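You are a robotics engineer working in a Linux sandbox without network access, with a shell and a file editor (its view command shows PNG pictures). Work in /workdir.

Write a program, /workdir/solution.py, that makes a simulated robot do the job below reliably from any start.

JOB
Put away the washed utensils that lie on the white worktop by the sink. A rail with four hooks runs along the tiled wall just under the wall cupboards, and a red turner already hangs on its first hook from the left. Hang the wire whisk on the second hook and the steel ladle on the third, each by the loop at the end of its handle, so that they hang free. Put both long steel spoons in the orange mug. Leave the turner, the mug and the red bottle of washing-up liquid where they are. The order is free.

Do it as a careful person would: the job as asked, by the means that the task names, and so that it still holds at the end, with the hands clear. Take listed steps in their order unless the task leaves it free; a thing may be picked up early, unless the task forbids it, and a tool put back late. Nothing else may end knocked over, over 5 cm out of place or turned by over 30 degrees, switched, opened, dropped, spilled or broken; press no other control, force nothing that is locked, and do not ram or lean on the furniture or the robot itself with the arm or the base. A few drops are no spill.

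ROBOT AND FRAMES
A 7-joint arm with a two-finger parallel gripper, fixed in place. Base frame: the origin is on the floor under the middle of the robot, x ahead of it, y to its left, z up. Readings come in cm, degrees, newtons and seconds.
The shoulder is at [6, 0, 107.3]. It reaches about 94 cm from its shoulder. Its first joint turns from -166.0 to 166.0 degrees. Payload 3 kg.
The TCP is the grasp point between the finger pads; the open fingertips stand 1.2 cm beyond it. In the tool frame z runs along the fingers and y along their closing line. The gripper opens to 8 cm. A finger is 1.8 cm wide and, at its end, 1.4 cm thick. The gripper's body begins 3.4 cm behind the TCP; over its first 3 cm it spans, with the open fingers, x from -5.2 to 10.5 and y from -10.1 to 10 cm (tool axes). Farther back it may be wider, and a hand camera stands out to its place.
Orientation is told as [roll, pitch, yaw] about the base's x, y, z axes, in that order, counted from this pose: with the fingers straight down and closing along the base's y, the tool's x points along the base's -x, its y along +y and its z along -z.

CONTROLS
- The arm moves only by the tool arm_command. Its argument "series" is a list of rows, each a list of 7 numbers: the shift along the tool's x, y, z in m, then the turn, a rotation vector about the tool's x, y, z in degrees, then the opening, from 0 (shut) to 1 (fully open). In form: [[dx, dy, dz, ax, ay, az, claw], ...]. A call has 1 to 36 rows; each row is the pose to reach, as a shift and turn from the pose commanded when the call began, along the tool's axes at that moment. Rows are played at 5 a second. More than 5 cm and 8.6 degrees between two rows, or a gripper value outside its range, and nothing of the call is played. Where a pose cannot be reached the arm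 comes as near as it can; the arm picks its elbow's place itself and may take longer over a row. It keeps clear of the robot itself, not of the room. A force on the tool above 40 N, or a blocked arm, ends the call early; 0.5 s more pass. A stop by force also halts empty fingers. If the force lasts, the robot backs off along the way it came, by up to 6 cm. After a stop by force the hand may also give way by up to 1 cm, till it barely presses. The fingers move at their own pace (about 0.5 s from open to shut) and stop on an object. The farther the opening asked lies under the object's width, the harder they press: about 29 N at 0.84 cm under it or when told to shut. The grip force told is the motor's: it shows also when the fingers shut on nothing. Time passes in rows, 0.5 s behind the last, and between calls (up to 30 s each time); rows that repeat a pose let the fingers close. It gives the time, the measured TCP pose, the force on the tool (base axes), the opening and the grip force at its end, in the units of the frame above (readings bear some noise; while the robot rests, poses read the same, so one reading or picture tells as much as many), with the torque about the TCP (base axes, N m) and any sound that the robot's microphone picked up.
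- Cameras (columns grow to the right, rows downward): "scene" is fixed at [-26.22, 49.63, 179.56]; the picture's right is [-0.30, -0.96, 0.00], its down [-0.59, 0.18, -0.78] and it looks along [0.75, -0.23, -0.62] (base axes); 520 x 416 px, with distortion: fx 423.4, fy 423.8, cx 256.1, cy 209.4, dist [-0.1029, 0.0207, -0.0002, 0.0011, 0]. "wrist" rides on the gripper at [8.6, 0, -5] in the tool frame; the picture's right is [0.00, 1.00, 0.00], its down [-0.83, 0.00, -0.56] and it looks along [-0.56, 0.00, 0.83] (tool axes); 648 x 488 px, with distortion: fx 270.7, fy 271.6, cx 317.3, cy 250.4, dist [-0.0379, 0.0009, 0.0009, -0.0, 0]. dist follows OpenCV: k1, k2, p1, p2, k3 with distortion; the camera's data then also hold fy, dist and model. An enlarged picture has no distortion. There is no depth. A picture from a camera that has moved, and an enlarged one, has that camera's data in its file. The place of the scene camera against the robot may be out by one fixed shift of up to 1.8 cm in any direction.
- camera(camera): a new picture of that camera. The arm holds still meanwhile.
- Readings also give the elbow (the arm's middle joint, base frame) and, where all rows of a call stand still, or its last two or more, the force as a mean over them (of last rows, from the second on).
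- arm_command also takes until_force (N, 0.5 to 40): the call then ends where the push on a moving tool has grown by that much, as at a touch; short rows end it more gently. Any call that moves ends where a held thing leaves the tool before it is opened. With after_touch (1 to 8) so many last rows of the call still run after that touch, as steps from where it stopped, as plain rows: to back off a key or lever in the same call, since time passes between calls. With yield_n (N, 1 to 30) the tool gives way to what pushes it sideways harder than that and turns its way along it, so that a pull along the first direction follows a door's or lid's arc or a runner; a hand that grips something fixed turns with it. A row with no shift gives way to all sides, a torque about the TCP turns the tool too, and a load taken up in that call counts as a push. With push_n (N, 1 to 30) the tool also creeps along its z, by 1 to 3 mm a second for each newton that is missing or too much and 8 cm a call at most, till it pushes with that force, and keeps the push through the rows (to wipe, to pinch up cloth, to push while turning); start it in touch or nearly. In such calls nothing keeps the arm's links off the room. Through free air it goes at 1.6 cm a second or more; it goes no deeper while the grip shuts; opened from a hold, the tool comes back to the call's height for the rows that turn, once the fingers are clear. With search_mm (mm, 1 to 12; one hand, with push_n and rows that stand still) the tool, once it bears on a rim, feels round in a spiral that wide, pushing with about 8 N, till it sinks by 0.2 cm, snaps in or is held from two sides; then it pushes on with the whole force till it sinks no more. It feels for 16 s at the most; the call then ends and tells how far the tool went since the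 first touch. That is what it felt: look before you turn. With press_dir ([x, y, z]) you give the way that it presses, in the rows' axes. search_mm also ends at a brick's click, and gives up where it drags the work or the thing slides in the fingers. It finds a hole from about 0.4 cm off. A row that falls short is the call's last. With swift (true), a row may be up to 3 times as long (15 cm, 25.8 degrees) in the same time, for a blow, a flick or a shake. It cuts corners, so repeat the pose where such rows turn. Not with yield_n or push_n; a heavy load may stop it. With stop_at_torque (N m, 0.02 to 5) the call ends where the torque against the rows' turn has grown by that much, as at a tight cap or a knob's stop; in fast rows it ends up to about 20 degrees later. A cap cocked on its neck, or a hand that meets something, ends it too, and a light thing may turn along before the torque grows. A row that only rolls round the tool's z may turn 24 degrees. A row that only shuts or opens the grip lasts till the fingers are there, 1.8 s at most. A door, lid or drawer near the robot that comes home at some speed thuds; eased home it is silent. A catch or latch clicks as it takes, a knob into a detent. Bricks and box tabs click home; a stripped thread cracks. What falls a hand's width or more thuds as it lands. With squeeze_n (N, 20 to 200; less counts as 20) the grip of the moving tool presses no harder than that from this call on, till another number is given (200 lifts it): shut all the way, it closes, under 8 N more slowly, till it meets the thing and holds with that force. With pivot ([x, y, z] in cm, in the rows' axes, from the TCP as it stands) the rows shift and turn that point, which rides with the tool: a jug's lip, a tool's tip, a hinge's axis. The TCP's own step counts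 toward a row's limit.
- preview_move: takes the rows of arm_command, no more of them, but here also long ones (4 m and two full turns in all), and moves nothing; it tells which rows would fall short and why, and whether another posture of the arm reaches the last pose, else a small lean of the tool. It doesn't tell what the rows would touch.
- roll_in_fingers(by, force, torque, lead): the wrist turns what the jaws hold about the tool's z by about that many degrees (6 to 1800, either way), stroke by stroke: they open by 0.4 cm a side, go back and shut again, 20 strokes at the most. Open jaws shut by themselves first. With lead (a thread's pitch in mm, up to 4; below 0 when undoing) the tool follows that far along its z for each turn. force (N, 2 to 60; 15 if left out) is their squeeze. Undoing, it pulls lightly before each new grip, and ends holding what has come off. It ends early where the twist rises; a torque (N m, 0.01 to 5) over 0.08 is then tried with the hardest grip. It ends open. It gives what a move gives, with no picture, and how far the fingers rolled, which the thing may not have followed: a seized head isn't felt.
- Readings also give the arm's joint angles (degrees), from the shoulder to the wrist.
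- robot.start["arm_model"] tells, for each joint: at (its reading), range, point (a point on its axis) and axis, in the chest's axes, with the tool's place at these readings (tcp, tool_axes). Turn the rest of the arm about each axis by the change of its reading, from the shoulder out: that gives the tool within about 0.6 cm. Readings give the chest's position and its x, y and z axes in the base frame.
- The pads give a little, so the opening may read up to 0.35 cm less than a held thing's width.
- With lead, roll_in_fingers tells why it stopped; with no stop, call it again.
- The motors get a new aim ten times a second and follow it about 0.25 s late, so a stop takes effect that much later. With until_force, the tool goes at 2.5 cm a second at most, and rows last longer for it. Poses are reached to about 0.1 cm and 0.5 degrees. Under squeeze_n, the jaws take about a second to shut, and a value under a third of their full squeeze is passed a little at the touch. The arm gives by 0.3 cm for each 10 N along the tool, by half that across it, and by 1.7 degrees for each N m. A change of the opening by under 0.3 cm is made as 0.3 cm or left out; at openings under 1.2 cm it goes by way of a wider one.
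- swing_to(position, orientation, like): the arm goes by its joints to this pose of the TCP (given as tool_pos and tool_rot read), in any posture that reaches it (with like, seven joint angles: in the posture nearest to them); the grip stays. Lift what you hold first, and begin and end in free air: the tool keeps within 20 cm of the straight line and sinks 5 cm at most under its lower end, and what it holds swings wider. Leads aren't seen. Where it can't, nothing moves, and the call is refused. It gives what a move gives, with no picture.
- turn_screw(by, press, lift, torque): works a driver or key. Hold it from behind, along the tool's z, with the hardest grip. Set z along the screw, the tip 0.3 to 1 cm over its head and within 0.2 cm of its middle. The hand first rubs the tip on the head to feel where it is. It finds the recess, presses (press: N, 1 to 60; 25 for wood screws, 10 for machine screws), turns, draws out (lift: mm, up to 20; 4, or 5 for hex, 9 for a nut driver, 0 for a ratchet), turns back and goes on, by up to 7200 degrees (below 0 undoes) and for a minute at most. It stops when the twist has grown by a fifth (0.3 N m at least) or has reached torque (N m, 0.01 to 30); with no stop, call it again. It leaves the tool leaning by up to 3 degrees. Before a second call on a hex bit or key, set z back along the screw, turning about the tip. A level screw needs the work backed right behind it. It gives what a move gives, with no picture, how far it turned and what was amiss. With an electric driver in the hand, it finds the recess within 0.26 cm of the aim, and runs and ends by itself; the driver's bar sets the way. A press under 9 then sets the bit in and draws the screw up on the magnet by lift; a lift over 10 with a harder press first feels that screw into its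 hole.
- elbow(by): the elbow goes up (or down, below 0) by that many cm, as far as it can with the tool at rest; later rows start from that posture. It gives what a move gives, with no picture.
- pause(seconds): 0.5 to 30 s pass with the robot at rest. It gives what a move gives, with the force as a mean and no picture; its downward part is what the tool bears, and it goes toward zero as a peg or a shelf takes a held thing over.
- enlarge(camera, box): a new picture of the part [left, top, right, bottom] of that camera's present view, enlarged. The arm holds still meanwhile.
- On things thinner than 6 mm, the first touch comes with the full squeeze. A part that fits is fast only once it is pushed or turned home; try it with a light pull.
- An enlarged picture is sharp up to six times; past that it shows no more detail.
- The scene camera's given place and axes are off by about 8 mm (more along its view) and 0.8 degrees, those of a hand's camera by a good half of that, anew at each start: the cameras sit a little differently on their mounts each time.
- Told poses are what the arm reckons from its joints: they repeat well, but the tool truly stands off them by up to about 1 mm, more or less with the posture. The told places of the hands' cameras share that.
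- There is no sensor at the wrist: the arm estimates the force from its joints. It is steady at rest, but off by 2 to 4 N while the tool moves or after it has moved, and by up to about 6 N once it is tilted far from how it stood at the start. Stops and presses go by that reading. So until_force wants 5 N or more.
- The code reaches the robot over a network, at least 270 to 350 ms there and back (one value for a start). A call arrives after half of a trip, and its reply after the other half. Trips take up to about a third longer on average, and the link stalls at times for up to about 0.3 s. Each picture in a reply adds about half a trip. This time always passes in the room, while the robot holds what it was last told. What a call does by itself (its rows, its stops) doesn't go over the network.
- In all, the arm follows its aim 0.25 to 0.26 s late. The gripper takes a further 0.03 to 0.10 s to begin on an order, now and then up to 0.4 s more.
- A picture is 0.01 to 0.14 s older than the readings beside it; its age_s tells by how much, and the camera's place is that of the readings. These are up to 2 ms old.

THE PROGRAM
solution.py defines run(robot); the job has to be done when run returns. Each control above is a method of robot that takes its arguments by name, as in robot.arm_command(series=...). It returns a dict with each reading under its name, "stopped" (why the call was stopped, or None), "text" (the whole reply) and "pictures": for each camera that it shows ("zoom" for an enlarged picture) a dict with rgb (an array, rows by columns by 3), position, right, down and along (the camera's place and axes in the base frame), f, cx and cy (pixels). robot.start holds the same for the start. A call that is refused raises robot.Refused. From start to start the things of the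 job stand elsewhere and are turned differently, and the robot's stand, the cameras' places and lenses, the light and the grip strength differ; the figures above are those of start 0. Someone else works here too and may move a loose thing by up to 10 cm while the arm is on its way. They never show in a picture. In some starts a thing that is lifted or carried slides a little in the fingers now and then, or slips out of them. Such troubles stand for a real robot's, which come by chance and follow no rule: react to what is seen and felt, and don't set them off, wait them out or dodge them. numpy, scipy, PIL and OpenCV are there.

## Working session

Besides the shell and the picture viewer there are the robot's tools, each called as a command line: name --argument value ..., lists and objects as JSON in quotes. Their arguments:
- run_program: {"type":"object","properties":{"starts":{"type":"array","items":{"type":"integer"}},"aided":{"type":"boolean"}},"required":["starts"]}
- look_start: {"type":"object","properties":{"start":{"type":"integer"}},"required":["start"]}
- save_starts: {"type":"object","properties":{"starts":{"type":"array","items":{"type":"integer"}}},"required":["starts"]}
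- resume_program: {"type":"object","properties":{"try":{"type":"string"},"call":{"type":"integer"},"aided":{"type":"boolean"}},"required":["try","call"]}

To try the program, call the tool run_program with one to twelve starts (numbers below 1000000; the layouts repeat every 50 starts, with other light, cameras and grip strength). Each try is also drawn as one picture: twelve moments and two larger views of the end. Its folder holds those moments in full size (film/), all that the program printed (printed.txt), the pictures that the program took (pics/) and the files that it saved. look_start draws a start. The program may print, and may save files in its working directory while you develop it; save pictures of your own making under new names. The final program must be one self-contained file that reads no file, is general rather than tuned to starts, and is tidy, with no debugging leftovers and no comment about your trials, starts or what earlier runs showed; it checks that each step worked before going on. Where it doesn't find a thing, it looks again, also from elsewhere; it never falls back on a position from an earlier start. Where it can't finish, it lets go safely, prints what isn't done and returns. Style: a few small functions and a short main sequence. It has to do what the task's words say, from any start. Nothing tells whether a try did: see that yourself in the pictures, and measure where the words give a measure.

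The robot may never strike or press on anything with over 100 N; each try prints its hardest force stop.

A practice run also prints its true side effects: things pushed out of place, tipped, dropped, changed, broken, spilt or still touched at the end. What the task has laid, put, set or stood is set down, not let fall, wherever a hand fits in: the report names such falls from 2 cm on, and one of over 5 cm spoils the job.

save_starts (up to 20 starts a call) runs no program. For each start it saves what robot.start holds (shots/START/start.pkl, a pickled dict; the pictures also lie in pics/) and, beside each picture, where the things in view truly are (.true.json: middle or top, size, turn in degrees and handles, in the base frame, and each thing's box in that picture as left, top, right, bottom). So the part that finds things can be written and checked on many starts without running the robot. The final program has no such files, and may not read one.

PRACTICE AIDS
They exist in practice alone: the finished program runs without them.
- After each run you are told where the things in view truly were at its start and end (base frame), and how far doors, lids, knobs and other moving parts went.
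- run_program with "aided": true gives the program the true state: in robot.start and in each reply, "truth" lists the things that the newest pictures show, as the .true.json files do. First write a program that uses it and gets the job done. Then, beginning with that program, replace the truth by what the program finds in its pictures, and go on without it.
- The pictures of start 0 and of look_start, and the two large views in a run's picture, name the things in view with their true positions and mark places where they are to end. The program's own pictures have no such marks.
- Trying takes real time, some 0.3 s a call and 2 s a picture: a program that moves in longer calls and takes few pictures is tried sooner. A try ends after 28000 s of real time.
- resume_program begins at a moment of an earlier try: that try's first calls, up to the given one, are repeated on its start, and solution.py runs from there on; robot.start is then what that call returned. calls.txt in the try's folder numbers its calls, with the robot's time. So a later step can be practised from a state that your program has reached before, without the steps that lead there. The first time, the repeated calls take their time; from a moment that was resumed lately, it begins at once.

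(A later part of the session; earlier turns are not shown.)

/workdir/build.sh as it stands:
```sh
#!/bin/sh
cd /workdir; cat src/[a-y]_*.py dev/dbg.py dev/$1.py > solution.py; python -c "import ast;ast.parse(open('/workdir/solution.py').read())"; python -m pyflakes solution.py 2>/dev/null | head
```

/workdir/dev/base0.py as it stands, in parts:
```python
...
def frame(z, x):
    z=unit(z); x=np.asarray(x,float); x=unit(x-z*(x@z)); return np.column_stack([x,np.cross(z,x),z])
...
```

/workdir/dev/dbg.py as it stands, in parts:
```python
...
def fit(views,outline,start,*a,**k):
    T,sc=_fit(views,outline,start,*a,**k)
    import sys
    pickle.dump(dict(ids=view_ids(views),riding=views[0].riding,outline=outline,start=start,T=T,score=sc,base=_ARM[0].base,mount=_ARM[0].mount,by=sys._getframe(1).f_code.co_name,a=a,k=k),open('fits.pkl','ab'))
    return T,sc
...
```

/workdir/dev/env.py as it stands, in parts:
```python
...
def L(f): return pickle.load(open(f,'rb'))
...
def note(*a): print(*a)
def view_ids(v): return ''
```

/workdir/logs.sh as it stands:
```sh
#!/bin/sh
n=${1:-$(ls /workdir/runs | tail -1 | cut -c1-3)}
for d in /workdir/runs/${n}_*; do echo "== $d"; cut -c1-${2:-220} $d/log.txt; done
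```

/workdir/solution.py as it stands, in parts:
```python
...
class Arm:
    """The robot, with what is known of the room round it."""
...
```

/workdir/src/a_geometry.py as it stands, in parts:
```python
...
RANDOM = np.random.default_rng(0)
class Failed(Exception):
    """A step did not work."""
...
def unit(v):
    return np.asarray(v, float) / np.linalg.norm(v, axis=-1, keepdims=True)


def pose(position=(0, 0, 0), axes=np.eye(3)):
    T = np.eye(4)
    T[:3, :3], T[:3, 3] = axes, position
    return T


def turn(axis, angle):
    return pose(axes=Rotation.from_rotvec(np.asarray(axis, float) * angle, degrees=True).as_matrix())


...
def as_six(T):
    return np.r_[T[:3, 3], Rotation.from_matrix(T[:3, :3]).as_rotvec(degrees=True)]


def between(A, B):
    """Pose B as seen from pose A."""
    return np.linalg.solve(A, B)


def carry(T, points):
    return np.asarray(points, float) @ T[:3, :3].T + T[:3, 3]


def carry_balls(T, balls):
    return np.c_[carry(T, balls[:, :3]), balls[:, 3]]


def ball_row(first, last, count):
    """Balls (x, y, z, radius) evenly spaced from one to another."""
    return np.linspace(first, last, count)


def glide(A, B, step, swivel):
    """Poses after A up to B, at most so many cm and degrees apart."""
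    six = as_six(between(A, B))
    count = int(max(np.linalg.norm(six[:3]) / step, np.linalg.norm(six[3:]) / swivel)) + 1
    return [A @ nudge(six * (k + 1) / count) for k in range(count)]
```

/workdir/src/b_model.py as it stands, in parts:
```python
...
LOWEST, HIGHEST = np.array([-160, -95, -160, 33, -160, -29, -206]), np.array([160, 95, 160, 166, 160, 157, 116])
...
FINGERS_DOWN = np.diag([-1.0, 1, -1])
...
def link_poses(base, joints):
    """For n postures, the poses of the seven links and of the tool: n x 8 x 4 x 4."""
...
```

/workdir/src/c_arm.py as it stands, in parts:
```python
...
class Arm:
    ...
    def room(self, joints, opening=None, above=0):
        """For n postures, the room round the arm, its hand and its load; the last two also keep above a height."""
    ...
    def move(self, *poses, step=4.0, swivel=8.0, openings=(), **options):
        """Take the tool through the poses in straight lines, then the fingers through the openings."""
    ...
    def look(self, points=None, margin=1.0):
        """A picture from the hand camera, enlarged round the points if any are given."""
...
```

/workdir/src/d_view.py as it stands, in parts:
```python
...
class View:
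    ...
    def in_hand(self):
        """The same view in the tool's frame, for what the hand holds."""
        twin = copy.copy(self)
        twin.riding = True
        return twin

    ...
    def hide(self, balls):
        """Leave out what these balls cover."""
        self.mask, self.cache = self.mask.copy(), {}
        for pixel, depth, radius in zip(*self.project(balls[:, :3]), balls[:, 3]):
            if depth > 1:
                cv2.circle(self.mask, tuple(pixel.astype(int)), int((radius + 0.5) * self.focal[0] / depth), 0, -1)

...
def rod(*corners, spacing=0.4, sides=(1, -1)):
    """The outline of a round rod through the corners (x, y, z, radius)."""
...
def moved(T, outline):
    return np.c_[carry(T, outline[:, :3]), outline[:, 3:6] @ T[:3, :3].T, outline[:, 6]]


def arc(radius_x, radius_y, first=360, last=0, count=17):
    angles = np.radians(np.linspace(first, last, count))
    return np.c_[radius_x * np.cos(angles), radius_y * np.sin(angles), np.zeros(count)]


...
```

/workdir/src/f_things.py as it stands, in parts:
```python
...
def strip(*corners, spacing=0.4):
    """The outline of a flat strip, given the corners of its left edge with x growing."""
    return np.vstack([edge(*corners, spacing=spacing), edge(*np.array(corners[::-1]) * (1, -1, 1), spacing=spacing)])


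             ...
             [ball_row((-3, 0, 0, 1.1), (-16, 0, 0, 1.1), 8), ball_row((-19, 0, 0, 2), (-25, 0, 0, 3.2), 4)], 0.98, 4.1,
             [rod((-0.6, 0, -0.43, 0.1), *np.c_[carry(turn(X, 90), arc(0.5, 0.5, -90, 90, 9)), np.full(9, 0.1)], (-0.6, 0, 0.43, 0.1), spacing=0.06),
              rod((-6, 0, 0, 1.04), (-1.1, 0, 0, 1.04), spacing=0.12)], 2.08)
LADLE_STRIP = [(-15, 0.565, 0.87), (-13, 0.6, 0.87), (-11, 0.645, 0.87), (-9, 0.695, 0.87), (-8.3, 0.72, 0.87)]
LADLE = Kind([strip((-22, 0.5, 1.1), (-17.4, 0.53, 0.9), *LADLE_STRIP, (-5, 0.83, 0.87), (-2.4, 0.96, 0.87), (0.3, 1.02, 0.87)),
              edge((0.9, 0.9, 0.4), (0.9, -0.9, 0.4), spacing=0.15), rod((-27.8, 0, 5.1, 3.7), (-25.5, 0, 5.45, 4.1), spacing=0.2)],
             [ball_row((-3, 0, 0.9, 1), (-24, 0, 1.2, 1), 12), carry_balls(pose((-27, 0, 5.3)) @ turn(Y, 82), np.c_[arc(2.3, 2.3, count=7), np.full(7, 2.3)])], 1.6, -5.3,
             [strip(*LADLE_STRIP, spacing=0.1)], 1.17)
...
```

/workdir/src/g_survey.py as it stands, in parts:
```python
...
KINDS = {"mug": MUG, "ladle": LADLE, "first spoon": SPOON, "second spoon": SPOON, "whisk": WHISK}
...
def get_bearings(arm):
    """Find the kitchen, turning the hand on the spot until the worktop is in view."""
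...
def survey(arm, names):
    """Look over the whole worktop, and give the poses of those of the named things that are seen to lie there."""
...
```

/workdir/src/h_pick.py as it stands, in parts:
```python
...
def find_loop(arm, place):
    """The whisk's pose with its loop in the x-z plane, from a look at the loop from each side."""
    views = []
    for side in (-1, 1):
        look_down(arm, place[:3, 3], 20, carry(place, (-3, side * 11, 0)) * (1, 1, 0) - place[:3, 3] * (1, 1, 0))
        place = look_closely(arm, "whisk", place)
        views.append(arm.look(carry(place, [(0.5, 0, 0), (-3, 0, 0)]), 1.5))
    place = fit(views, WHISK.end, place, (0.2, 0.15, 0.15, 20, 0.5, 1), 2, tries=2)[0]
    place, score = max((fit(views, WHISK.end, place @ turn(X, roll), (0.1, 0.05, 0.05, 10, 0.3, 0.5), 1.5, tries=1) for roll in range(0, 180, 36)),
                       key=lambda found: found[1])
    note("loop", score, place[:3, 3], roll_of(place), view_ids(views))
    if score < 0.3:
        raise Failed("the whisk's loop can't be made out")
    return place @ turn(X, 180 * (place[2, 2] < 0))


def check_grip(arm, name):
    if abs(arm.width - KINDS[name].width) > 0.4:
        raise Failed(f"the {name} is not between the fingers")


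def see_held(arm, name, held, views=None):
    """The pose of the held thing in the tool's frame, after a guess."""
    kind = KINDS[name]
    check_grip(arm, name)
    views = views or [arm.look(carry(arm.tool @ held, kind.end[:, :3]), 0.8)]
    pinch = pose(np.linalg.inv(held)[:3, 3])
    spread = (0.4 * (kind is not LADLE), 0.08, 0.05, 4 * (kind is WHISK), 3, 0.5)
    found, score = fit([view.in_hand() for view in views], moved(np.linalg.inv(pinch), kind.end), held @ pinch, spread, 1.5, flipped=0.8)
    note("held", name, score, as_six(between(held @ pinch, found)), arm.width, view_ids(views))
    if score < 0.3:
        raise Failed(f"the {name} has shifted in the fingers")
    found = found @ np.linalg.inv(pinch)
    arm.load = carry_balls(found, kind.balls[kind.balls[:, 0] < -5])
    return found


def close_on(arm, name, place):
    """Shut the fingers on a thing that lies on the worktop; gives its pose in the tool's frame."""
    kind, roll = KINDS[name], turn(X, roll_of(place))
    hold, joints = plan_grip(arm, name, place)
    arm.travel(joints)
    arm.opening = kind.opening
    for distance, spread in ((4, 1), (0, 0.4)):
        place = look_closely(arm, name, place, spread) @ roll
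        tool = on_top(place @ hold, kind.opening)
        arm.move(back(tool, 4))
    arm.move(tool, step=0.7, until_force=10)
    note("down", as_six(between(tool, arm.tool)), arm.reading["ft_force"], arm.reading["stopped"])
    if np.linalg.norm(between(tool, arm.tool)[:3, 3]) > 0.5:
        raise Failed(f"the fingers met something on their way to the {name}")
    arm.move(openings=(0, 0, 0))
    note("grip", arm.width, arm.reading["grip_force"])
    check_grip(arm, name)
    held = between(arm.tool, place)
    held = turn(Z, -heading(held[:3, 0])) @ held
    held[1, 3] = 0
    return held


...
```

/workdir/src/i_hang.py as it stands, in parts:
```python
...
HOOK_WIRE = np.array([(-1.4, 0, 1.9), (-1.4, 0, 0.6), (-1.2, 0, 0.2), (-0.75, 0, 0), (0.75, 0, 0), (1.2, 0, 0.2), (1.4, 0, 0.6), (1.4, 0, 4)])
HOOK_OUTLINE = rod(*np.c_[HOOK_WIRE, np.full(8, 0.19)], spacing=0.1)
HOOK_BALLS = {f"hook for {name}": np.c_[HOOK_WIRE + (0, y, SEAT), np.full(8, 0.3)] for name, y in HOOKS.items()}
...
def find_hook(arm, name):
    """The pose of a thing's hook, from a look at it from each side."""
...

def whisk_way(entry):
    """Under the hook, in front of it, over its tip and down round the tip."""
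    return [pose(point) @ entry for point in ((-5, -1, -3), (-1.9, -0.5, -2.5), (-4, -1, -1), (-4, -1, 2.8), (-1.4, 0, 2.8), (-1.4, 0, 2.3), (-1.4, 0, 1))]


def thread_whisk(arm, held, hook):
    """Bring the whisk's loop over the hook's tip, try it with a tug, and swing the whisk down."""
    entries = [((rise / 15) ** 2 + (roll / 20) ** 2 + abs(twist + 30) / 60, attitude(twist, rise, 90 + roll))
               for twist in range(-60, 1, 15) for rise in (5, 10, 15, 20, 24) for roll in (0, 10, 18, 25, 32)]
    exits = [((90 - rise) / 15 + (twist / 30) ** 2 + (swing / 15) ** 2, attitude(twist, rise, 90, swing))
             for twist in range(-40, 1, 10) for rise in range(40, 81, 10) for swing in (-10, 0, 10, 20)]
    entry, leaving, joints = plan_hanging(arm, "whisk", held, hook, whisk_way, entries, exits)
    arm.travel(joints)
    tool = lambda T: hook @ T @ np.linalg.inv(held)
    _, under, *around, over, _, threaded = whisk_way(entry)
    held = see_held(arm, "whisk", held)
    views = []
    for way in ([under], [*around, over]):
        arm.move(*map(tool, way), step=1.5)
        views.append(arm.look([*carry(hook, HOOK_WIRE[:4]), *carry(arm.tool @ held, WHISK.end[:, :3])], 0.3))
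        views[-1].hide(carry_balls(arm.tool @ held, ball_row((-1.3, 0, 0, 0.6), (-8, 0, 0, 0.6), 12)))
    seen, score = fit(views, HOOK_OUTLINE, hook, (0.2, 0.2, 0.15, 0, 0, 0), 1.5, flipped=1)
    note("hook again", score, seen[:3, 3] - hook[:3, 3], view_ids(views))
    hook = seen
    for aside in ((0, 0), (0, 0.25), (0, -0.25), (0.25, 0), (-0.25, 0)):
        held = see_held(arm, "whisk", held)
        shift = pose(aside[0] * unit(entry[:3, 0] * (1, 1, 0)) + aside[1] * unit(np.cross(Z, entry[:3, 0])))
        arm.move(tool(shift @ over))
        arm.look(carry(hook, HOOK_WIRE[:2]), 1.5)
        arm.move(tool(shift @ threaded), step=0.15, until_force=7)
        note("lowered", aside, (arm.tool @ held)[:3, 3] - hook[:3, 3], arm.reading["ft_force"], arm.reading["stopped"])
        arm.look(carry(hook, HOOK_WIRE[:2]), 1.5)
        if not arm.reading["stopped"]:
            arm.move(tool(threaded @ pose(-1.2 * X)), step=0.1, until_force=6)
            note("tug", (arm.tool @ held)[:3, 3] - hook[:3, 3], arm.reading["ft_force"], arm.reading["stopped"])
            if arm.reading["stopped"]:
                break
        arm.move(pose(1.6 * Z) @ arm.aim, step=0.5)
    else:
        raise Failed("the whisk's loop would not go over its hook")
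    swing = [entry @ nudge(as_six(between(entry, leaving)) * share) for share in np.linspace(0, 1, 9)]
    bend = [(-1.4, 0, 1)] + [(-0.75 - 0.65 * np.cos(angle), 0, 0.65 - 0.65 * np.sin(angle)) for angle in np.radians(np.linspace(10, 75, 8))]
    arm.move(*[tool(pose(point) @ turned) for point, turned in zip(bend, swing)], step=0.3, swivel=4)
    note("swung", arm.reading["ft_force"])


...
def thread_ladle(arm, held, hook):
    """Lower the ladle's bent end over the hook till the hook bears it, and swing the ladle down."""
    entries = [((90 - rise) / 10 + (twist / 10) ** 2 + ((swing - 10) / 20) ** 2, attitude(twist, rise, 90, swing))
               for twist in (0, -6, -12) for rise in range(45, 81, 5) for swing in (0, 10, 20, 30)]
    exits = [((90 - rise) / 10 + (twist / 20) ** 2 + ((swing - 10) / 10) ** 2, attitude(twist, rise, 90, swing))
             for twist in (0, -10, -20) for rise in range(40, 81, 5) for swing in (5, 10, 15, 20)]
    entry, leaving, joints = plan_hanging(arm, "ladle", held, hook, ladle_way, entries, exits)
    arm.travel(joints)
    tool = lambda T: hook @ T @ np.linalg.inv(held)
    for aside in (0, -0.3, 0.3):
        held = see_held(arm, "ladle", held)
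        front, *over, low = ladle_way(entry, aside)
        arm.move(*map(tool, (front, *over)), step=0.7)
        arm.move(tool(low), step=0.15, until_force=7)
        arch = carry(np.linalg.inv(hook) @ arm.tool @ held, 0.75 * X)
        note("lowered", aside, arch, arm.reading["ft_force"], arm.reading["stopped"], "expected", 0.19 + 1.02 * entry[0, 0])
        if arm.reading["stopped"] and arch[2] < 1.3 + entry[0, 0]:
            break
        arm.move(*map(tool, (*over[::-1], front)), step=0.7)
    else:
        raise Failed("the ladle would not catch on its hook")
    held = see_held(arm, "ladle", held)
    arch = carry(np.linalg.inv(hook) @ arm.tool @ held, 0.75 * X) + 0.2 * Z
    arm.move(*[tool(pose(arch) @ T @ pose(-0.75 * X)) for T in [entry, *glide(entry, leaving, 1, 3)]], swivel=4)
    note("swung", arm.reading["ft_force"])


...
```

```bash
cd /workdir && python - <<'E'
p='src/f_things.py'; s=open(p).read()
a=s.index('             [rod((-0.6, 0, -0.43, 0.1)'); b=s.index('LADLE_STRIP = ')
s=s[:a]+'''             [rod((-5, 0, 0, 1.04), (-1.1, 0, 0, 1.04), spacing=0.1),
              strip((-1.1, 1.04, 0), (-0.97, 1.02, 0), (-0.85, 0.92, 0), (-0.6, 0.5, 0), (-0.54, 0.2, 0), spacing=0.04)], 2.08)
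WHISK_LOOP = np.vstack([rod((-0.6, 0, -0.43, 0.1), *np.c_[carry(turn(X, 90), arc(0.5, 0.5, -90, 90, 9)), np.full(9, 0.1)], (-0.6, 0, 0.43, 0.1), spacing=0.06),
                        rod((-6, 0, 0, 1.04), (-1.1, 0, 0, 1.04), spacing=0.12)])
'''+s[b:]
open(p,'w').write(s)
p='src/h_pick.py'; s=open(p).read()
s=s.replace('WHISK.end','WHISK_LOOP')
a=s.index('def see_held('); b=s.index('def close_on(')
s=s[:a]+'''def see_held(arm, name, held):
    """The pose of the held thing in the tool's frame.  It is taken to have slid only where it no longer matches."""
    kind = KINDS[name]
    check_grip(arm, name)
    view = arm.look(carry(arm.tool @ held, kind.end[:, :3]), 1).in_hand()
    facing = held @ turn(X, np.degrees(np.arctan(held[1, 2] / held[1, 1])))
    pinch = facing @ pose(np.linalg.inv(facing)[:3, 3])
    outline = moved(between(pinch, facing), kind.end)
    for spread, needed in (((0.03, 0.06, 0, 0, 0, 0.4), 0.62), ((0.5 * (kind is not LADLE), 0.06, 0.15, 0, 5, 0.4), 0.5)):
        found, score = fit([view], outline, pinch, spread, 1.2, flipped=1)
        note("held", name, score, as_six(between(pinch, found)), arm.width, view.index)
        if score > needed:
            held = found @ between(pinch, held)
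            arm.load = carry_balls(held, kind.balls[kind.balls[:, 0] < -5])
            return held
    raise Failed(f"the {name} has shifted in the fingers")


'''+s[b:]
open(p,'w').write(s)
p='src/i_hang.py'; s=open(p).read()
a=s.index('def whisk_way('); b=s.index('def thread_whisk(')
s=s[:a]+'''def whisk_way(entry):
    """The loop's way: to under the hook's tip, round it in front, over it and down."""
    outwards = -unit(entry[:3, 0] * (1, 1, 0))
    return [pose(HOOK_WIRE[0] + out * outwards + up * Z) @ entry
            for out, up in ((4, -4), (0, -4), (2, -3.5), (2, 0.9), (0, 0.9), (0, 0.4), (0, -0.9))]


'''+s[b:]
a=s.index('    _, under, *around, over, _, threaded'); b=s.index('    swing = [entry @')
s=s[:a]+'''    _, under, *around, over, _, threaded = whisk_way(entry)
    held = see_held(arm, "whisk", held)
    views = []
    for way in ([under], around, [over]):
        arm.move(*map(tool, way), step=1.5)
        views.append(arm.look(carry(hook, HOOK_WIRE[:5]), 0.8))
        views[-1].hide(carry_balls(arm.tool @ held, ball_row((-1.3, 0, 0, 0.6), (-8, 0, 0, 0.6), 12)))
    seen, score = fit(views, HOOK_OUTLINE[HOOK_OUTLINE[:, 0] < 0.5], hook, (0.2, 0.2, 0.1, 0, 0, 0), 1.5, flipped=1)
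    note("hook again", score, seen[:3, 3] - hook[:3, 3], view_ids(views))
    hook = seen if score > 0.35 else hook
    for aside in (0, 0.3, -0.3, 0.6, -0.6, 1, -1):
        held = see_held(arm, "whisk", held)
        shift = pose(aside * unit(np.cross(Z, entry[:3, 0])))
        arm.move(tool(shift @ over))
        arm.move(tool(shift @ threaded), step=0.15, until_force=10)
        note("lowered", aside, (arm.tool @ held)[:3, 3] - hook[:3, 3], arm.reading["ft_force"], arm.reading["stopped"])
        arm.look(carry(hook, HOOK_WIRE[:2]), 1.5)
        if not arm.reading["stopped"]:
            arm.move(tool(shift @ threaded @ pose(-1.3 * X)), step=0.1, until_force=10)
            note("tug", (arm.tool @ held)[:3, 3] - hook[:3, 3], arm.reading["ft_force"], arm.reading["stopped"])
            if arm.reading["stopped"]:
                break
        arm.move(pose(1.8 * Z) @ arm.aim, step=0.5)
    else:
        raise Failed("the whisk's loop would not go over its hook")
    hook = pose(np.clip(aside, -0.6, 0.6) / 2 * unit(np.cross(Z, entry[:3, 0]))) @ hook
'''+s[b:]
s=s.replace('''        arm.move(tool(low), step=0.15, until_force=7)
''','''        A = arm.aim
        for T in glide(A, tool(low), 0.25, 8):
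            arm.move(T, step=0.15, until_force=12)
            note("   step", carry(np.linalg.inv(hook) @ arm.tool @ held, 0.75 * X), arm.reading["ft_force"], arm.reading["wrist_torque"], arm.width)
            if arm.reading["stopped"]: break
''')
open(p,'w').write(s)
E
./build.sh ex9
```

```text
(no output)
```

run_program --starts '[16,6,18]' --aided true

```text
start 16: the program crashed; ended at 52 s after 12 calls; force stops 1, the hardest at 69 N; side effects: none; picture: runs/015_start16/film.png
truly, at the start (base frame, cm): long spoon middle [48.6, 14.8, 91.2], turned -134.0 degrees; mug middle [59.7, -8.7, 95.6], turned -113.0 degrees; whisk middle [30.4, 40.3, 93.7], turned -135.0 degrees; ladle middle [38.2, 32.5, 95.4], turned -135.0 degrees; long spoon middle [46.3, 20.2, 91.2], turned -135.0 degrees
truly, at the end (base frame, cm): long spoon middle [48.6, 14.8, 91.2], turned -134.0 degrees; mug middle [59.7, -8.7, 95.6], turned -113.0 degrees; whisk middle [30.4, 40.3, 93.7], turned -135.0 degrees; ladle middle [38.2, 32.5, 95.4], turned -135.0 degrees; long spoon middle [46.3, 20.2, 91.2], turned -135.0 degrees; purifier temperature dial middle [73.5, -3.6, 122.5], turned to -0.0 degrees (shut 0.0, open 120.0); purifier half cup key middle [79.7, -8.7, 125.0], slid to -0.0 (shut 0.0, open 0.2); purifier full cup key middle [79.7, -8.7, 122.0], slid to -0.0 (shut 0.0, open 0.2); hot water unlock key middle [79.7, -8.7, 119.0], slid to -0.0 (shut 0.0, open 0.2); waste dryer lid middle [76.9, 26.0, 113.8], turned to -0.0 degrees (shut 0.0, open 95.0); food waste dryer stop key middle [71.0, 16.5, 98.0], slid to -0.0 (shut 0.0, open 0.2)
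truly, parts that move: waste dryer lid turns from 0 (shut) to 95 (open) degrees: -0 at the start, -0 to -0 on the way, -0 at the end; food waste dryer start key slides from 0 (shut) to 2 (open) mm: -0 at the start, -0 to -0 on the way, -0 at the end; purifier temperature dial turns from 0 (shut) to 120 (open) degrees: -0 at the start, -0 to -0 on the way, -0 at the end; purifier half cup key slides from 0 (shut) to 2 (open) mm: -0 at the start, -0 to -0 on the way, -0 at the end; purifier full cup key slides from 0 (shut) to 2 (open) mm: -0 at the start, -0 to -0 on the way, -0 at the end; hot water unlock key slides from 0 (shut) to 2 (open) mm: -0 at the start, -0 to -0 on the way, -0 at the end; food waste dryer stop key slides from 0 (shut) to 2 (open) mm: -0 at the start, -0 to -0 on the way, -0 at the end
Traceback (most recent call last):
  File "solution.py", line 1067, in run
    hook=find_hook(arm,name); truth_of('hook')
  File "solution.py", line 908, in find_hook
    arm.face(hook[:3, 3] + Z, [carry(hook, (-ahead, side * 13, -3)) for ahead in (14, 17, 21, 26)])
    ~~~~~~~~^^^^^^^^^^^^^^^^^^^^^^^^^^^^^^^^^^^^^^^^^^^^^^^^^^^^^^^^^^^^^^^^^^^^^^^^^^^^^^^^^^^^^^^
  File "solution.py", line 400, in face
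    return self.travel(joints[np.argmin(self.strain(joints) + np.abs(joints - self.joints).mean(1) / 25)])
           ~~~~~~~~~~~^^^^^^^^^^^^^^^^^^^^^^^^^^^^^^^^^^^^^^^^^^^^^^^^^^^^^^^^^^^^^^^^^^^^^^^^^^^^^^^^^^^^
  File "solution.py", line 354, in travel
    if all(self.swing(start, end) for start, end in zip(way, way[1:])):
       ~~~^^^^^^^^^^^^^^^^^^^^^^^^^^^^^^^^^^^^^^^^^^^^^^^^^^^^^^^^^^^^
  File "solution.py", line 354, in <genexpr>
    if all(self.swing(start, end) for start, end in zip(way, way[1:])):
           ~~~~~~~~~~^^^^^^^^^^^^
  File "solution.py", line 335, in swing
    self.arrived(path[-1])
    ~~~~~~~~~~~~^^^^^^^^^^
  File "solution.py", line 349, in arrived
    raise Failed(f"the arm stopped: {self.reading['stopped'] or 'short of its aim'}")
<run_path>.Failed: the arm stopped: the force on the tool passed its limit at 69 N (the readings are from after the stop); the commanded pose is now the measured one

start 6: the program ran to its end; ended at 167 s after 49 calls; force stops 0; side effects: whisk is still touched; picture: runs/015_start6/film.png
truly, at the start (base frame, cm): long spoon middle [44.3, 1.6, 91.2], turned 163.0 degrees; mug middle [60.8, -17.2, 95.6], turned 142.0 degrees; whisk middle [30.4, 33.2, 93.7], turned -135.0 degrees; ladle middle [38.2, 25.5, 95.4], turned -135.0 degrees; third utensil rail hook top [54.1, 61.2, 142.5], turned -45.0 degrees; long spoon middle [55.8, 16.3, 91.2], turned -150.0 degrees
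truly, at the end (base frame, cm): long spoon middle [44.3, 1.6, 91.2], turned 163.0 degrees; mug middle [60.8, -17.2, 95.6], turned 142.0 degrees; whisk middle [31.6, 62.9, 140.5], turned -169.0 degrees; second utensil rail hook top [47.0, 68.2, 142.5], turned -45.0 degrees; ladle middle [38.2, 25.5, 95.4], turned -135.0 degrees; long spoon middle [55.8, 16.3, 91.2], turned -150.0 degrees; turner middle [39.8, 75.2, 126.6], turned -135.0 degrees; tap spout middle [26.3, 76.2, 118.2], turned to 0.0 degrees (shut 0.0, open 60.0)
truly, parts that move: food waste dryer start key slides from 0 (shut) to 2 (open) mm: -0 at the start, -0 to -0 on the way, -0 at the end; tap spout turns from 0 (shut) to 60 (open) degrees: 0 at the start, 0 to 0 on the way, 0 at the end; waste dryer lid turns from 0 (shut) to 95 (open) degrees: -0 at the start, -0 to -0 on the way, -0 at the end; purifier temperature dial turns from 0 (shut) to 120 (open) degrees: -0 at the start, -0 to -0 on the way, -0 at the end; food waste dryer stop key slides from 0 (shut) to 2 (open) mm: -0 at the start, -0 to -0 on the way, -0 at the end; purifier half cup key slides from 0 (shut) to 2 (open) mm: -0 at the start, -0 to -0 on the way, -0 at the end; purifier full cup key slides from 0 (shut) to 2 (open) mm: -0 at the start, -0 to -0 on the way, -0 at the end; hot water unlock key slides from 0 (shut) to 2 (open) mm: -0 at the start, -0 to -0 on the way, -0 at the end

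start 18: the program ran to its end; ended at 169 s after 51 calls; force stops 0; side effects: whisk is still touched; picture: runs/015_start18/film.png
truly, at the start (base frame, cm): long spoon middle [60.6, 50.4, 91.2], turned -168.0 degrees; mug middle [82.3, 41.4, 95.6], turned -28.0 degrees; whisk middle [15.1, 64.3, 93.7], turned 83.0 degrees; ladle middle [29.0, 55.0, 95.4], turned -90.0 degrees; long spoon middle [39.1, 50.7, 91.2], turned 2.0 degrees
truly, at the end (base frame, cm): long spoon middle [60.6, 50.4, 91.2], turned -168.0 degrees; mug middle [82.3, 41.4, 95.6], turned -28.0 degrees; whisk middle [-1.7, 80.5, 135.5], turned -132.0 degrees; second utensil rail hook top [5.0, 91.5, 142.5], turned 0.0 degrees; ladle middle [29.0, 55.0, 95.4], turned -90.0 degrees; long spoon middle [39.1, 50.7, 91.2], turned 2.0 degrees; turner middle [-5.0, 91.3, 126.6], turned -90.0 degrees; tap spout middle [-15.3, 82.5, 118.2], turned to 0.0 degrees (shut 0.0, open 60.0); tap lever middle [-9.3, 90.3, 98.2], turned to -0.0 degrees (shut 0.0, open 40.0)
truly, parts that move: waste dryer lid turns from 0 (shut) to 95 (open) degrees: -0 at the start, -0 to -0 on the way, -0 at the end; food waste dryer start key slides from 0 (shut) to 2 (open) mm: -0 at the start, -0 to -0 on the way, -0 at the end; purifier temperature dial turns from 0 (shut) to 120 (open) degrees: -0 at the start, -0 to -0 on the way, -0 at the end; purifier half cup key slides from 0 (shut) to 2 (open) mm: -0 at the start, -0 to -0 on the way, -0 at the end; purifier full cup key slides from 0 (shut) to 2 (open) mm: -0 at the start, -0 to -0 on the way, -0 at the end; hot water unlock key slides from 0 (shut) to 2 (open) mm: -0 at the start, -0 to -0 on the way, -0 at the end; food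 waste dryer stop key slides from 0 (shut) to 2 (open) mm: -0 at the start, -0 to -0 on the way, -0 at the end; tap spout turns from 0 (shut) to 60 (open) degrees: 0 at the start, 0 to 0 on the way, 0 at the end
```

```bash
cd /workdir && ./logs.sh 015 200 | grep -v '^  '; cat runs/015_start16/calls.txt
```

```text
== /workdir/runs/015_start16
== /workdir/runs/015_start18
[66/110] hook whisk 0.79 [ -0.19   0.12 142.4 ] [5, 6]
[66/110]    truth second utensil rail hook [ -0.29   0.   142.5 ] 0.00 None
[81/132] close whisk 0.63 [-0.23  0.39 -0.02 -0.15  0.    2.02] 7
[85/137] close whisk 0.74 [-0.28 -0.53 -0.02  0.17 -0.   -2.42] 9
[85/141] loop 0.59 [-41.12  -8.53  92.18] 17.26 [8, 10]
[94/149] close whisk 0.79 [  0.25   0.36  -0.3  -17.29  -0.27   0.46] 11
[96/152] close whisk 0.77 [ -0.1    0.    -0.01 -17.26  -0.    -0.  ] 12
[101/156] down [-0.02  0.01 -0.09  0.15 -0.03 -0.14] [1.2, -0.5, 2.7] None
[102/158] grip 1.98 31.10
[106/165] held whisk 0.61 [-0.08  0.22 -0.    0.   -0.   -0.02] 1.98 13
[106/165] held whisk 0.85 [-0.27  0.17 -0.37  0.   -0.23 -0.01] 1.98 13
[106/166] plan whisk 0 [array([101., -38.,  -7.]), array([ 58., -69.,  16.])] [  48.29   89.2   114.35   78.38  -38.53    8.98 -152.65]
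[148/265] held whisk 0.43 [ 0.16  0.27  0.   -0.   -0.   -0.78] 1.94 14
[148/265] held whisk 1.13 [ 0.6   0.22  0.43  0.    0.89 -0.68] 1.94 14
[155/278] hook again 0.56 [-0.07 -0.08  0.28] [15, 16, 17]
[155/281] held whisk 0.53 [ 0.09 -0.03  0.    0.   -0.    0.37] 1.93 18
[155/282] held whisk 0.88 [ 0.45 -0.04 -0.01  0.    2.01  0.19] 1.93 18
[163/289] lowered 0 [-1.39  0.01  0.99] [2.5, 1.5, -1.5] None
[165/294] tug [-1.54 -0.03  0.87] [4.2, 4.2, -2.2] stopped in row 6: the force on the tool changed by as much as was asked; the commanded pose now lies on the row's line, as far along as the tool got
[169/300] Traceback (most recent call last):
<run_path>.Failed: the arm stopped: short of its aim

== /workdir/runs/015_start6
[73/117] hook whisk 0.88 [ -0.09   0.65 142.74] [5, 6]
[73/117]    truth second utensil rail hook [ -0.3    0.62 142.5 ] -45.00 None
[78/123] close whisk 0.94 [ 0.03  0.3   0.    0.02  0.   -0.24] 7
[87/135] close whisk 0.52 [ 0.11 -0.66  0.01  0.1  -0.   -1.34] 9
[87/138] loop 0.56 [-22.63 -12.06  92.02] 17.47 [8, 10]
[105/162] close whisk 0.88 [  0.19  -0.42   0.11 -17.4   -0.52  -0.83] 11
[108/166] close whisk 0.85 [ -0.2    0.15  -0.06 -17.5    0.06   0.42] 12
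[112/170] down [ 0.05  0.05 -0.07 -0.14 -0.13 -0.13] [-1.8, -1.1, 0.6] None
[114/172] grip 1.98 32.20
[118/179] held whisk 0.92 [ 0.06 -0.04  0.   -0.   -0.    0.22] 1.98 13
[118/180] plan whisk 1 [array([ 99., -41.,  -2.]), array([ 48., -67.,  43.])] [ -9.3   52.54 103.58  93.09 136.18  10.82  67.42]
[160/309] held whisk 0.99 [-0.04  0.02 -0.    0.   -0.   -0.18] 1.98 14
[167/320] Traceback (most recent call last):
<run_path>.Failed: the arm stopped: stopped in row 2: the arm was blocked (forearm on something outside); the commanded pose is now the measured one

1 0.2 s camera
2 5.7 s swing_to
3 6.0 s camera
4 8.3 s swing_to
5 8.6 s camera
6 11.5 s swing_to
7 11.9 s camera
8 13.9 s swing_to
9 14.3 s camera
10 46.5 s swing_to
11 49.2 s swing_to
12 51.5 s swing_tocut: /workdir/runs/015_start16/log.txt: No such file or directory
```

View /workdir/runs/015_start16/film.png

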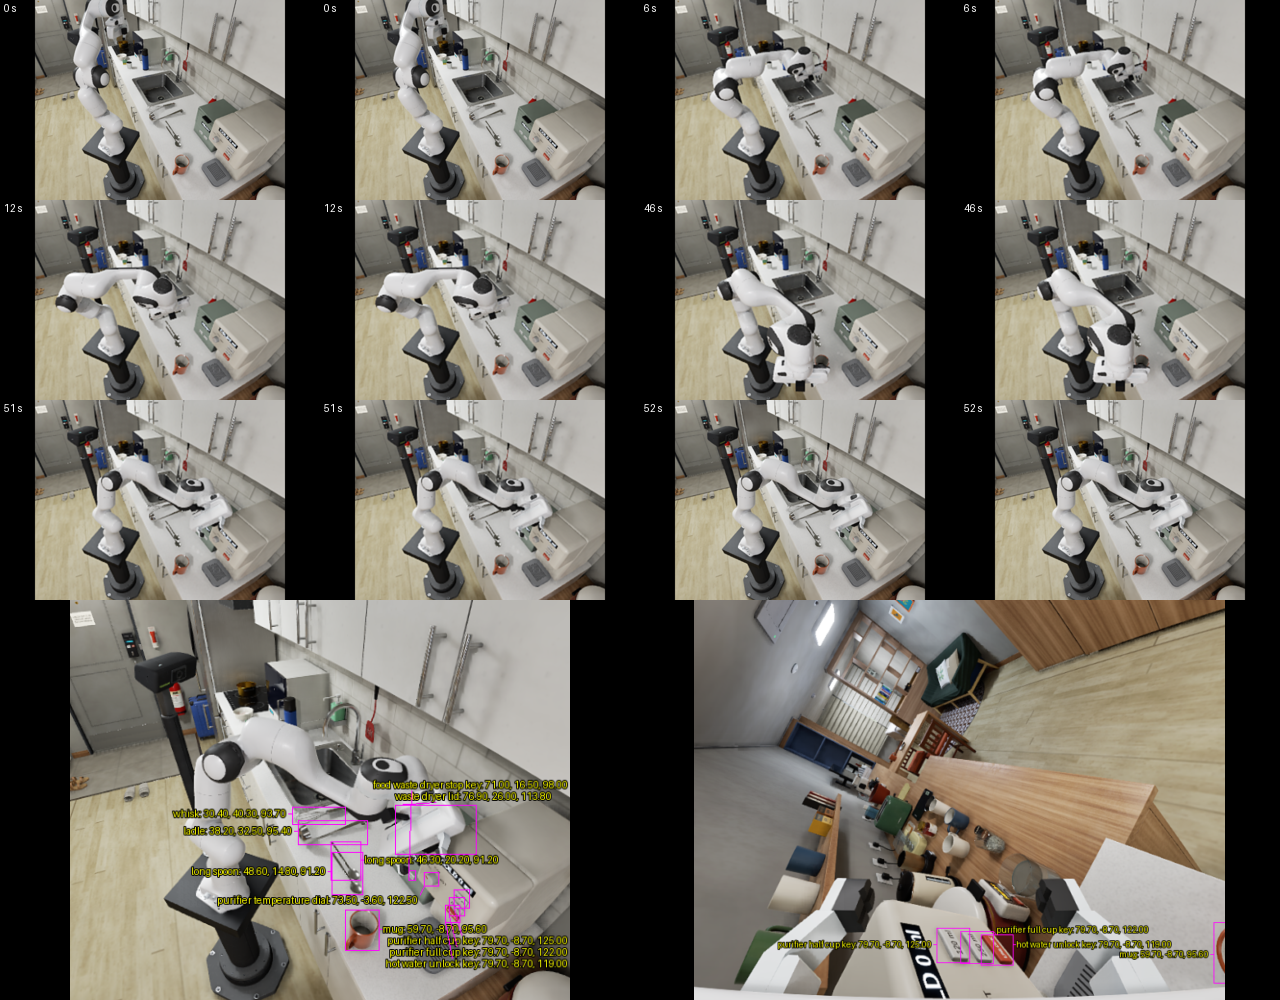

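```bash
cd /workdir/dev && cat > t_ref.py <<'E'
from fits import *
d='../runs/015_start16'
V=[L(f) for f in sorted(glob.glob(d+'/view*.pkl'))]
class R:
    Refused=KeyError; k=0
    start=L(d+'/start.pkl')
    def camera(s,camera): 
        r=V[s.k]; s.k+=1; arm.reading=r['reading']; print('  real joints',arm.joints); p=r['pic']; p['rgb']=cv2.imdecode(p['rgb'],1); return {'pictures':{'wrist':p}}
    def swing_to(s,position,orientation,like):
        line=np.linspace(arm.joints,like,11)
        print('swing',carry(arm.base,position),np.array(like),arm.room(line))
        return dict(tool_pos=position,tool_rot=orientation,stopped=None,gripper_width=8,**{'joint angles':like})
arm=Arm(R()); get_bearings(arm); arm.clutter.update(HOOK_BALLS); survey(arm,KINDS)
find_hook(arm,'whisk')
E
python t_ref.py 2>&1 | head -30; head -20 ../runs/015_start16/printed.txt; ls ../runs/015_start16/ ../runs/015_start16/pics
```

```text
  real joints [ 74.6 -15.7  13.7  66.8   4.7 128.4  90.7]
swing [-33.16 -19.87 124.86] [ 58.21 -24.84 -11.61 125.01  14.42  58.78  96.84] [-1.53 -1.18 -0.07  1.65  3.78  2.74  3.19  3.91  3.68  4.53  6.87]
  real joints [ 57.2 -24.8 -10.8 125.1  14.9  58.8  96.7]
swing [-45.94 -27.74 125.77] [ 57.08 -40.73 -19.12 129.59   5.64  81.48  66.88] [ 6.93  7.24  7.65  8.12  8.67  9.27  9.92 10.62 11.35 12.11 12.91]
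  real joints [ 57.7 -41.  -19.6 129.7   5.4  81.2  67. ]
swing [-49.16 -51.87 124.86] [ 49.19 -34.89 -42.02 120.74   3.94  79.36  66.12] [13.   13.14 13.44 13.46 13.4  13.36 13.34 13.36 13.39 13.45 12.68]
  real joints [ 45.8 -33.2 -39.9 120.7   6.2  79.6  64.1]
swing [-55.26 -69.83 124.04] [ 43.89 -15.25 -60.77 105.39  16.37  78.9   73.49] [12.46 10.79  9.18  7.74  6.84  6.67  7.27  8.37  9.59 10.9  12.3 ]
  real joints [ 39.9 -13.4 -57.9 105.1  18.3  79.7  72.1]
swing [-68.37 -80.43 118.62] [ 54.07   0.7  -84.57 102.73  -1.95  72.04  40.66] [12.45 13.09 13.77 14.5  15.27 16.08 16.64 16.86 17.06 17.26 17.44]
swing [-81.33 -83.79 130.04] [  68.23   14.79 -111.24  100.36  -22.2    64.38    9.23] [17.44 17.59 17.56 17.51 17.44 17.35 17.24 17.11 16.96 16.6  16.22]
swing [-25.3  -57.52 138.78] [ 96.66  42.64 -94.64  95.59 -62.56  50.51 -53.65] [16.22 16.24 15.55 12.8   9.14  6.59  3.83  3.24  3.69  5.58  3.27]
swing [-11.31   2.77 137.94] [ 125.73   35.56  -73.56   84.2   -99.7    39.39 -117.36] [3.27 3.02 3.07 3.33 3.81 4.49 5.35 6.35 5.47 4.53 3.65]
Traceback (most recent call last):
  File "/workdir/dev/t_ref.py", line 14, in <module>
    find_hook(arm,'whisk')
    ~~~~~~~~~^^^^^^^^^^^^^
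  File "/workdir/src/i_hang.py", line 24, in find_hook
    views.append(arm.look(carry(hook, HOOK_WIRE), 2))
                 ~~~~~~~~^^^^^^^^^^^^^^^^^^^^^^^^^^^
  File "/workdir/src/c_arm.py", line 210, in look
    return View(self, self.robot.enlarge(camera="wrist", box=box)["pictures"]["zoom"])
                      ^^^^^^^^^^^^^^^^^^
AttributeError: 'R' object has no attribute 'enlarge'
Traceback (most recent call last):
  File "solution.py", line 1067, in run
    hook=find_hook(arm,name); truth_of('hook')
  File "solution.py", line 908, in find_hook
    arm.face(hook[:3, 3] + Z, [carry(hook, (-ahead, side * 13, -3)) for ahead in (14, 17, 21, 26)])
    ~~~~~~~~^^^^^^^^^^^^^^^^^^^^^^^^^^^^^^^^^^^^^^^^^^^^^^^^^^^^^^^^^^^^^^^^^^^^^^^^^^^^^^^^^^^^^^^
  File "solution.py", line 400, in face
    return self.travel(joints[np.argmin(self.strain(joints) + np.abs(joints - self.joints).mean(1) / 25)])
           ~~~~~~~~~~~^^^^^^^^^^^^^^^^^^^^^^^^^^^^^^^^^^^^^^^^^^^^^^^^^^^^^^^^^^^^^^^^^^^^^^^^^^^^^^^^^^^^
  File "solution.py", line 354, in travel
    if all(self.swing(start, end) for start, end in zip(way, way[1:])):
       ~~~^^^^^^^^^^^^^^^^^^^^^^^^^^^^^^^^^^^^^^^^^^^^^^^^^^^^^^^^^^^^
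  File "solution.py", line 354, in <genexpr>
    if all(self.swing(start, end) for start, end in zip(way, way[1:])):
           ~~~~~~~~~~^^^^^^^^^^^^
  File "solution.py", line 335, in swing
../runs/015_start16/:
calls.txt
film
film.png
fits.pkl
pics
printed.txt
solution.py
start.pkl
view000.pkl
view001.pkl
view002.pkl
view003.pkl
view004.pkl

../runs/015_start16/pics:
000_scene.json
000_scene.png
000_wrist.json
000_wrist.png
001_wrist.json
001_wrist.png
004_wrist.json
004_wrist.png
006_wrist.json
006_wrist.png
009_wrist.json
009_wrist.png
011_wrist.json
011_wrist.png
```

View /workdir/runs/015_start6/film.png

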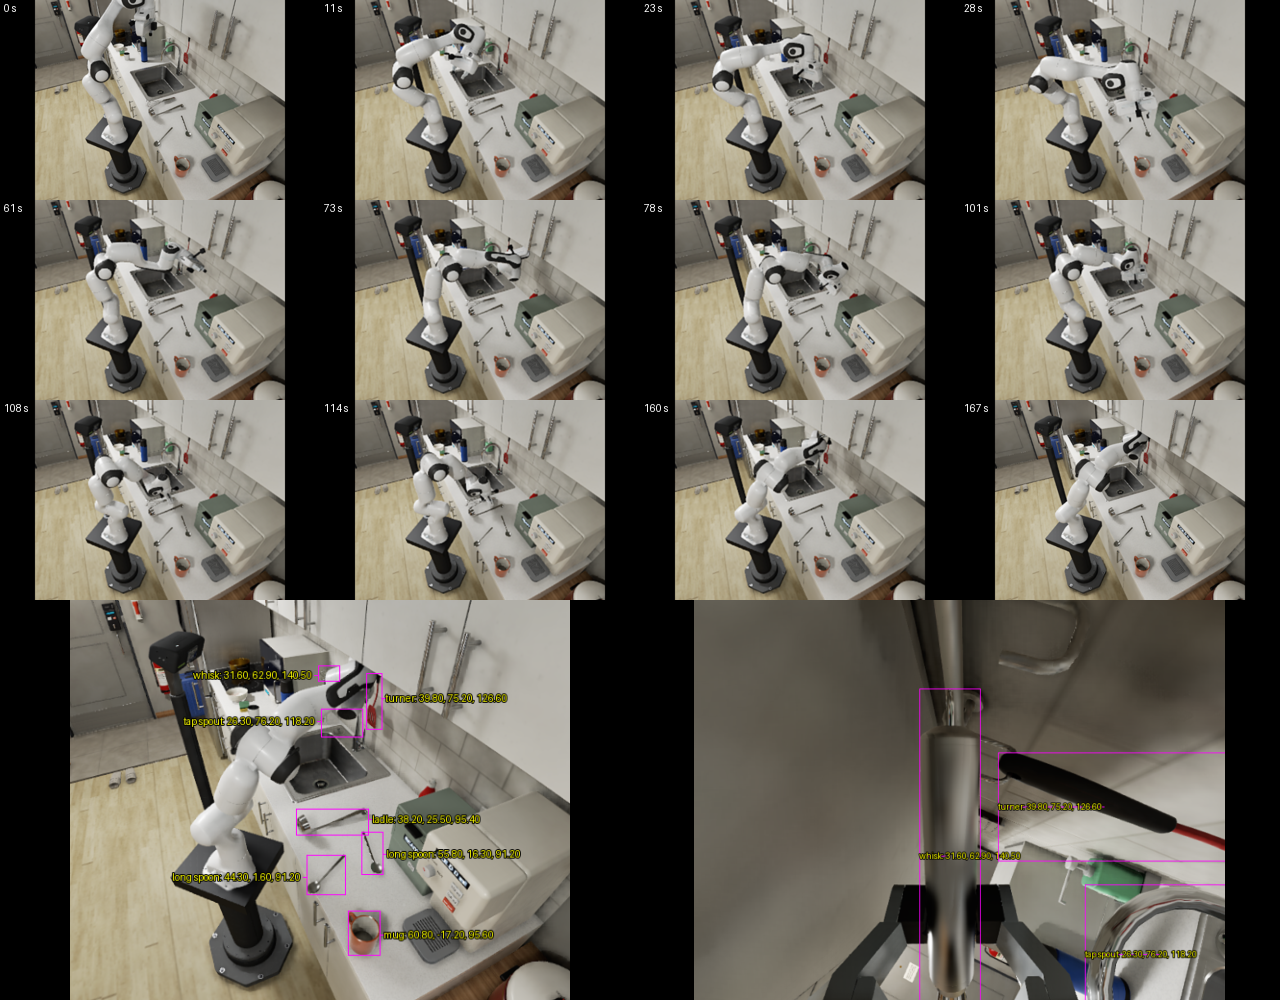

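```bash
cd /workdir && cat > dev/ex0.py <<'E'
def run(robot):
    print(robot.start['text'])
E
./build.sh ex0; tail -3 runs/015_start6/calls.txt; tail -4 runs/015_start18/calls.txt
```

```text
47 165.0 s arm_command
48 165.4 s enlarge
49 166.8 s arm_command
48 162.7 s arm_command
49 163.1 s enlarge
50 165.2 s arm_command
51 169.1 s arm_command
```

resume_program --try "015_start16" --call 12

```text
start 16: the program ran to its end; ended at 52 s after 0 calls; force stops 1, the hardest at 69 N; side effects: none; picture: runs/016_start16/film.png
truly, at the start (base frame, cm): long spoon middle [48.6, 14.8, 91.2], turned -134.0 degrees; mug middle [59.7, -8.7, 95.6], turned -113.0 degrees; whisk middle [30.4, 40.3, 93.7], turned -135.0 degrees; ladle middle [38.2, 32.5, 95.4], turned -135.0 degrees; long spoon middle [46.3, 20.2, 91.2], turned -135.0 degrees
truly, at the end (base frame, cm): long spoon middle [48.6, 14.8, 91.2], turned -134.0 degrees; mug middle [59.7, -8.7, 95.6], turned -113.0 degrees; whisk middle [30.4, 40.3, 93.7], turned -135.0 degrees; ladle middle [38.2, 32.5, 95.4], turned -135.0 degrees; long spoon middle [46.3, 20.2, 91.2], turned -135.0 degrees; purifier temperature dial middle [73.5, -3.6, 122.5], turned to -0.0 degrees (shut 0.0, open 120.0); purifier half cup key middle [79.7, -8.7, 125.0], slid to -0.0 (shut 0.0, open 0.2); purifier full cup key middle [79.7, -8.7, 122.0], slid to -0.0 (shut 0.0, open 0.2); hot water unlock key middle [79.7, -8.7, 119.0], slid to -0.0 (shut 0.0, open 0.2); waste dryer lid middle [76.9, 26.0, 113.8], turned to -0.0 degrees (shut 0.0, open 95.0); food waste dryer stop key middle [71.0, 16.5, 98.0], slid to -0.0 (shut 0.0, open 0.2)
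truly, parts that move: waste dryer lid turns from 0 (shut) to 95 (open) degrees: -0 at the start, -0 to -0 on the way, -0 at the end; food waste dryer start key slides from 0 (shut) to 2 (open) mm: -0 at the start, -0 to -0 on the way, -0 at the end; purifier temperature dial turns from 0 (shut) to 120 (open) degrees: -0 at the start, -0 to -0 on the way, -0 at the end; purifier half cup key slides from 0 (shut) to 2 (open) mm: -0 at the start, -0 to -0 on the way, -0 at the end; purifier full cup key slides from 0 (shut) to 2 (open) mm: -0 at the start, -0 to -0 on the way, -0 at the end; hot water unlock key slides from 0 (shut) to 2 (open) mm: -0 at the start, -0 to -0 on the way, -0 at the end; food waste dryer stop key slides from 0 (shut) to 2 (open) mm: -0 at the start, -0 to -0 on the way, -0 at the end
time_s: 51.5
tool_pos: [69.29, -8.77, 133.19]
tool_rot: [-76.8, 37.5, 23.1]
ft_force: [-6.7, -1.8, 2.7]
wrist_torque: [-0.15, 0.55, 0.54]
gripper_width: 8.0
grip_force: 0.0
joint angles: [72.7, 13.6, -71.7, 96.7, -69.2, 72.6, -30.2]
elbow: [16.41, 7.19, 137.4]
chest position: [-0.03, -0.01, 107.3]
chest axes: [[1.0, 0.0002, 0.0003], [-0.0002, 1.0, 0.0001], [-0.0003, -0.0001, 1.0]]
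stops so far: 1, the hardest at 69 N
stopped: the force on the tool passed its limit at 69 N (the readings are from after the stop); the commanded pose is now the measured one
```

resume_program --try "015_start16" --call 11

```text
start 16: the program ran to its end; ended at 49 s after 0 calls; force stops 0; side effects: none; picture: runs/017_start16/film.png
truly, at the start (base frame, cm): long spoon middle [48.6, 14.8, 91.2], turned -134.0 degrees; mug middle [59.7, -8.7, 95.6], turned -113.0 degrees; whisk middle [30.4, 40.3, 93.7], turned -135.0 degrees; ladle middle [38.2, 32.5, 95.4], turned -135.0 degrees; long spoon middle [46.3, 20.2, 91.2], turned -135.0 degrees
truly, at the end (base frame, cm): long spoon middle [48.6, 14.8, 91.2], turned -134.0 degrees; mug middle [59.7, -8.7, 95.6], turned -113.0 degrees; whisk middle [30.4, 40.3, 93.7], turned -135.0 degrees; ladle middle [38.2, 32.5, 95.4], turned -135.0 degrees; long spoon middle [46.3, 20.2, 91.2], turned -135.0 degrees
truly, parts that move: waste dryer lid turns from 0 (shut) to 95 (open) degrees: -0 at the start, -0 to -0 on the way, -0 at the end; food waste dryer start key slides from 0 (shut) to 2 (open) mm: -0 at the start, -0 to -0 on the way, -0 at the end; purifier temperature dial turns from 0 (shut) to 120 (open) degrees: -0 at the start, -0 to -0 on the way, -0 at the end; purifier half cup key slides from 0 (shut) to 2 (open) mm: -0 at the start, -0 to -0 on the way, -0 at the end; purifier full cup key slides from 0 (shut) to 2 (open) mm: -0 at the start, -0 to -0 on the way, -0 at the end; hot water unlock key slides from 0 (shut) to 2 (open) mm: -0 at the start, -0 to -0 on the way, -0 at the end; food waste dryer stop key slides from 0 (shut) to 2 (open) mm: -0 at the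 start, -0 to -0 on the way, -0 at the end
time_s: 49.2
tool_pos: [49.11, -41.4, 130.05]
tool_rot: [-35.1, -21.1, -37.5]
ft_force: [2.4, 1.5, 2.7]
wrist_torque: [-0.01, 0.38, 0.0]
gripper_width: 8.0
grip_force: 0.0
joint angles: [64.5, 17.5, -109.3, 100.4, -18.8, 63.9, 7.1]
elbow: [16.01, 2.89, 138.3]
chest position: [-0.0, -0.01, 107.3]
chest axes: [[1.0, 0.0, 0.0], [0.0, 1.0, 0.0], [0.0, 0.0, 1.0]]
```

```bash
cd /workdir && cat > dev/ex0.py <<'E'
def run(robot):
    arm=Arm(robot); arm.base=pose((-300,0,0))
    def go(goal,tag=''):
        T=link_poses(np.eye(4),goal)[0,7]; a=Rotation.from_matrix(T[:3,:3]@FINGERS_DOWN).as_euler('xyz',degrees=True); t=arm.reading['time_s']; q=arm.joints
        try: arm.reading=robot.swing_to(position=T[:3,3].tolist(),orientation=a.tolist(),like=list(map(float,goal)))
        except robot.Refused as e: note(tag,'refused',goal,e); return
        pickle.dump((q,goal,arm.joints,arm.reading['time_s']-t),open('sw.pkl','ab'))
        note(tag,'span %.0f'%np.abs(goal-q).max(),'dt %.1f'%(arm.reading['time_s']-t),goal.round(),'off',(arm.joints-goal).round(),arm.reading['stopped'])
    sh=np.array([-100,0,0,0,0,0,0])
    a=np.array([64.5,17.5,-109.3,100.4,-18.8,63.9,7.1])+sh; b=np.array([96.66,42.64,-94.64,95.59,-62.56,50.51,-53.65])+sh
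    go(a); go(b,'long'); go(b,'again'); go(a)
    for k in (1,2,3,4): go(a+(b-a)*k/4,'piece')
    K=np.linalg.inv(pose((47,75.3,0))@turn(Z,45))
    arm.base=K
    n=0
    while n<70:
        span=RANDOM.choice([15,30,60])
        g=np.clip(arm.joints+RANDOM.uniform(-span,span,7),LOWEST,HIGHEST)
        if not -130<g[0]<20 or abs(g[1])>70: continue
        line=np.linspace(arm.joints,g,9); L=link_poses(K,line)
        if arm.room(line).min()<5 or L[:,3:,0,3].max()>-72 or L[:,7,2,3].min()<112: continue
        go(g); n+=1
E
./build.sh ex0
```

```text
(no output)
```

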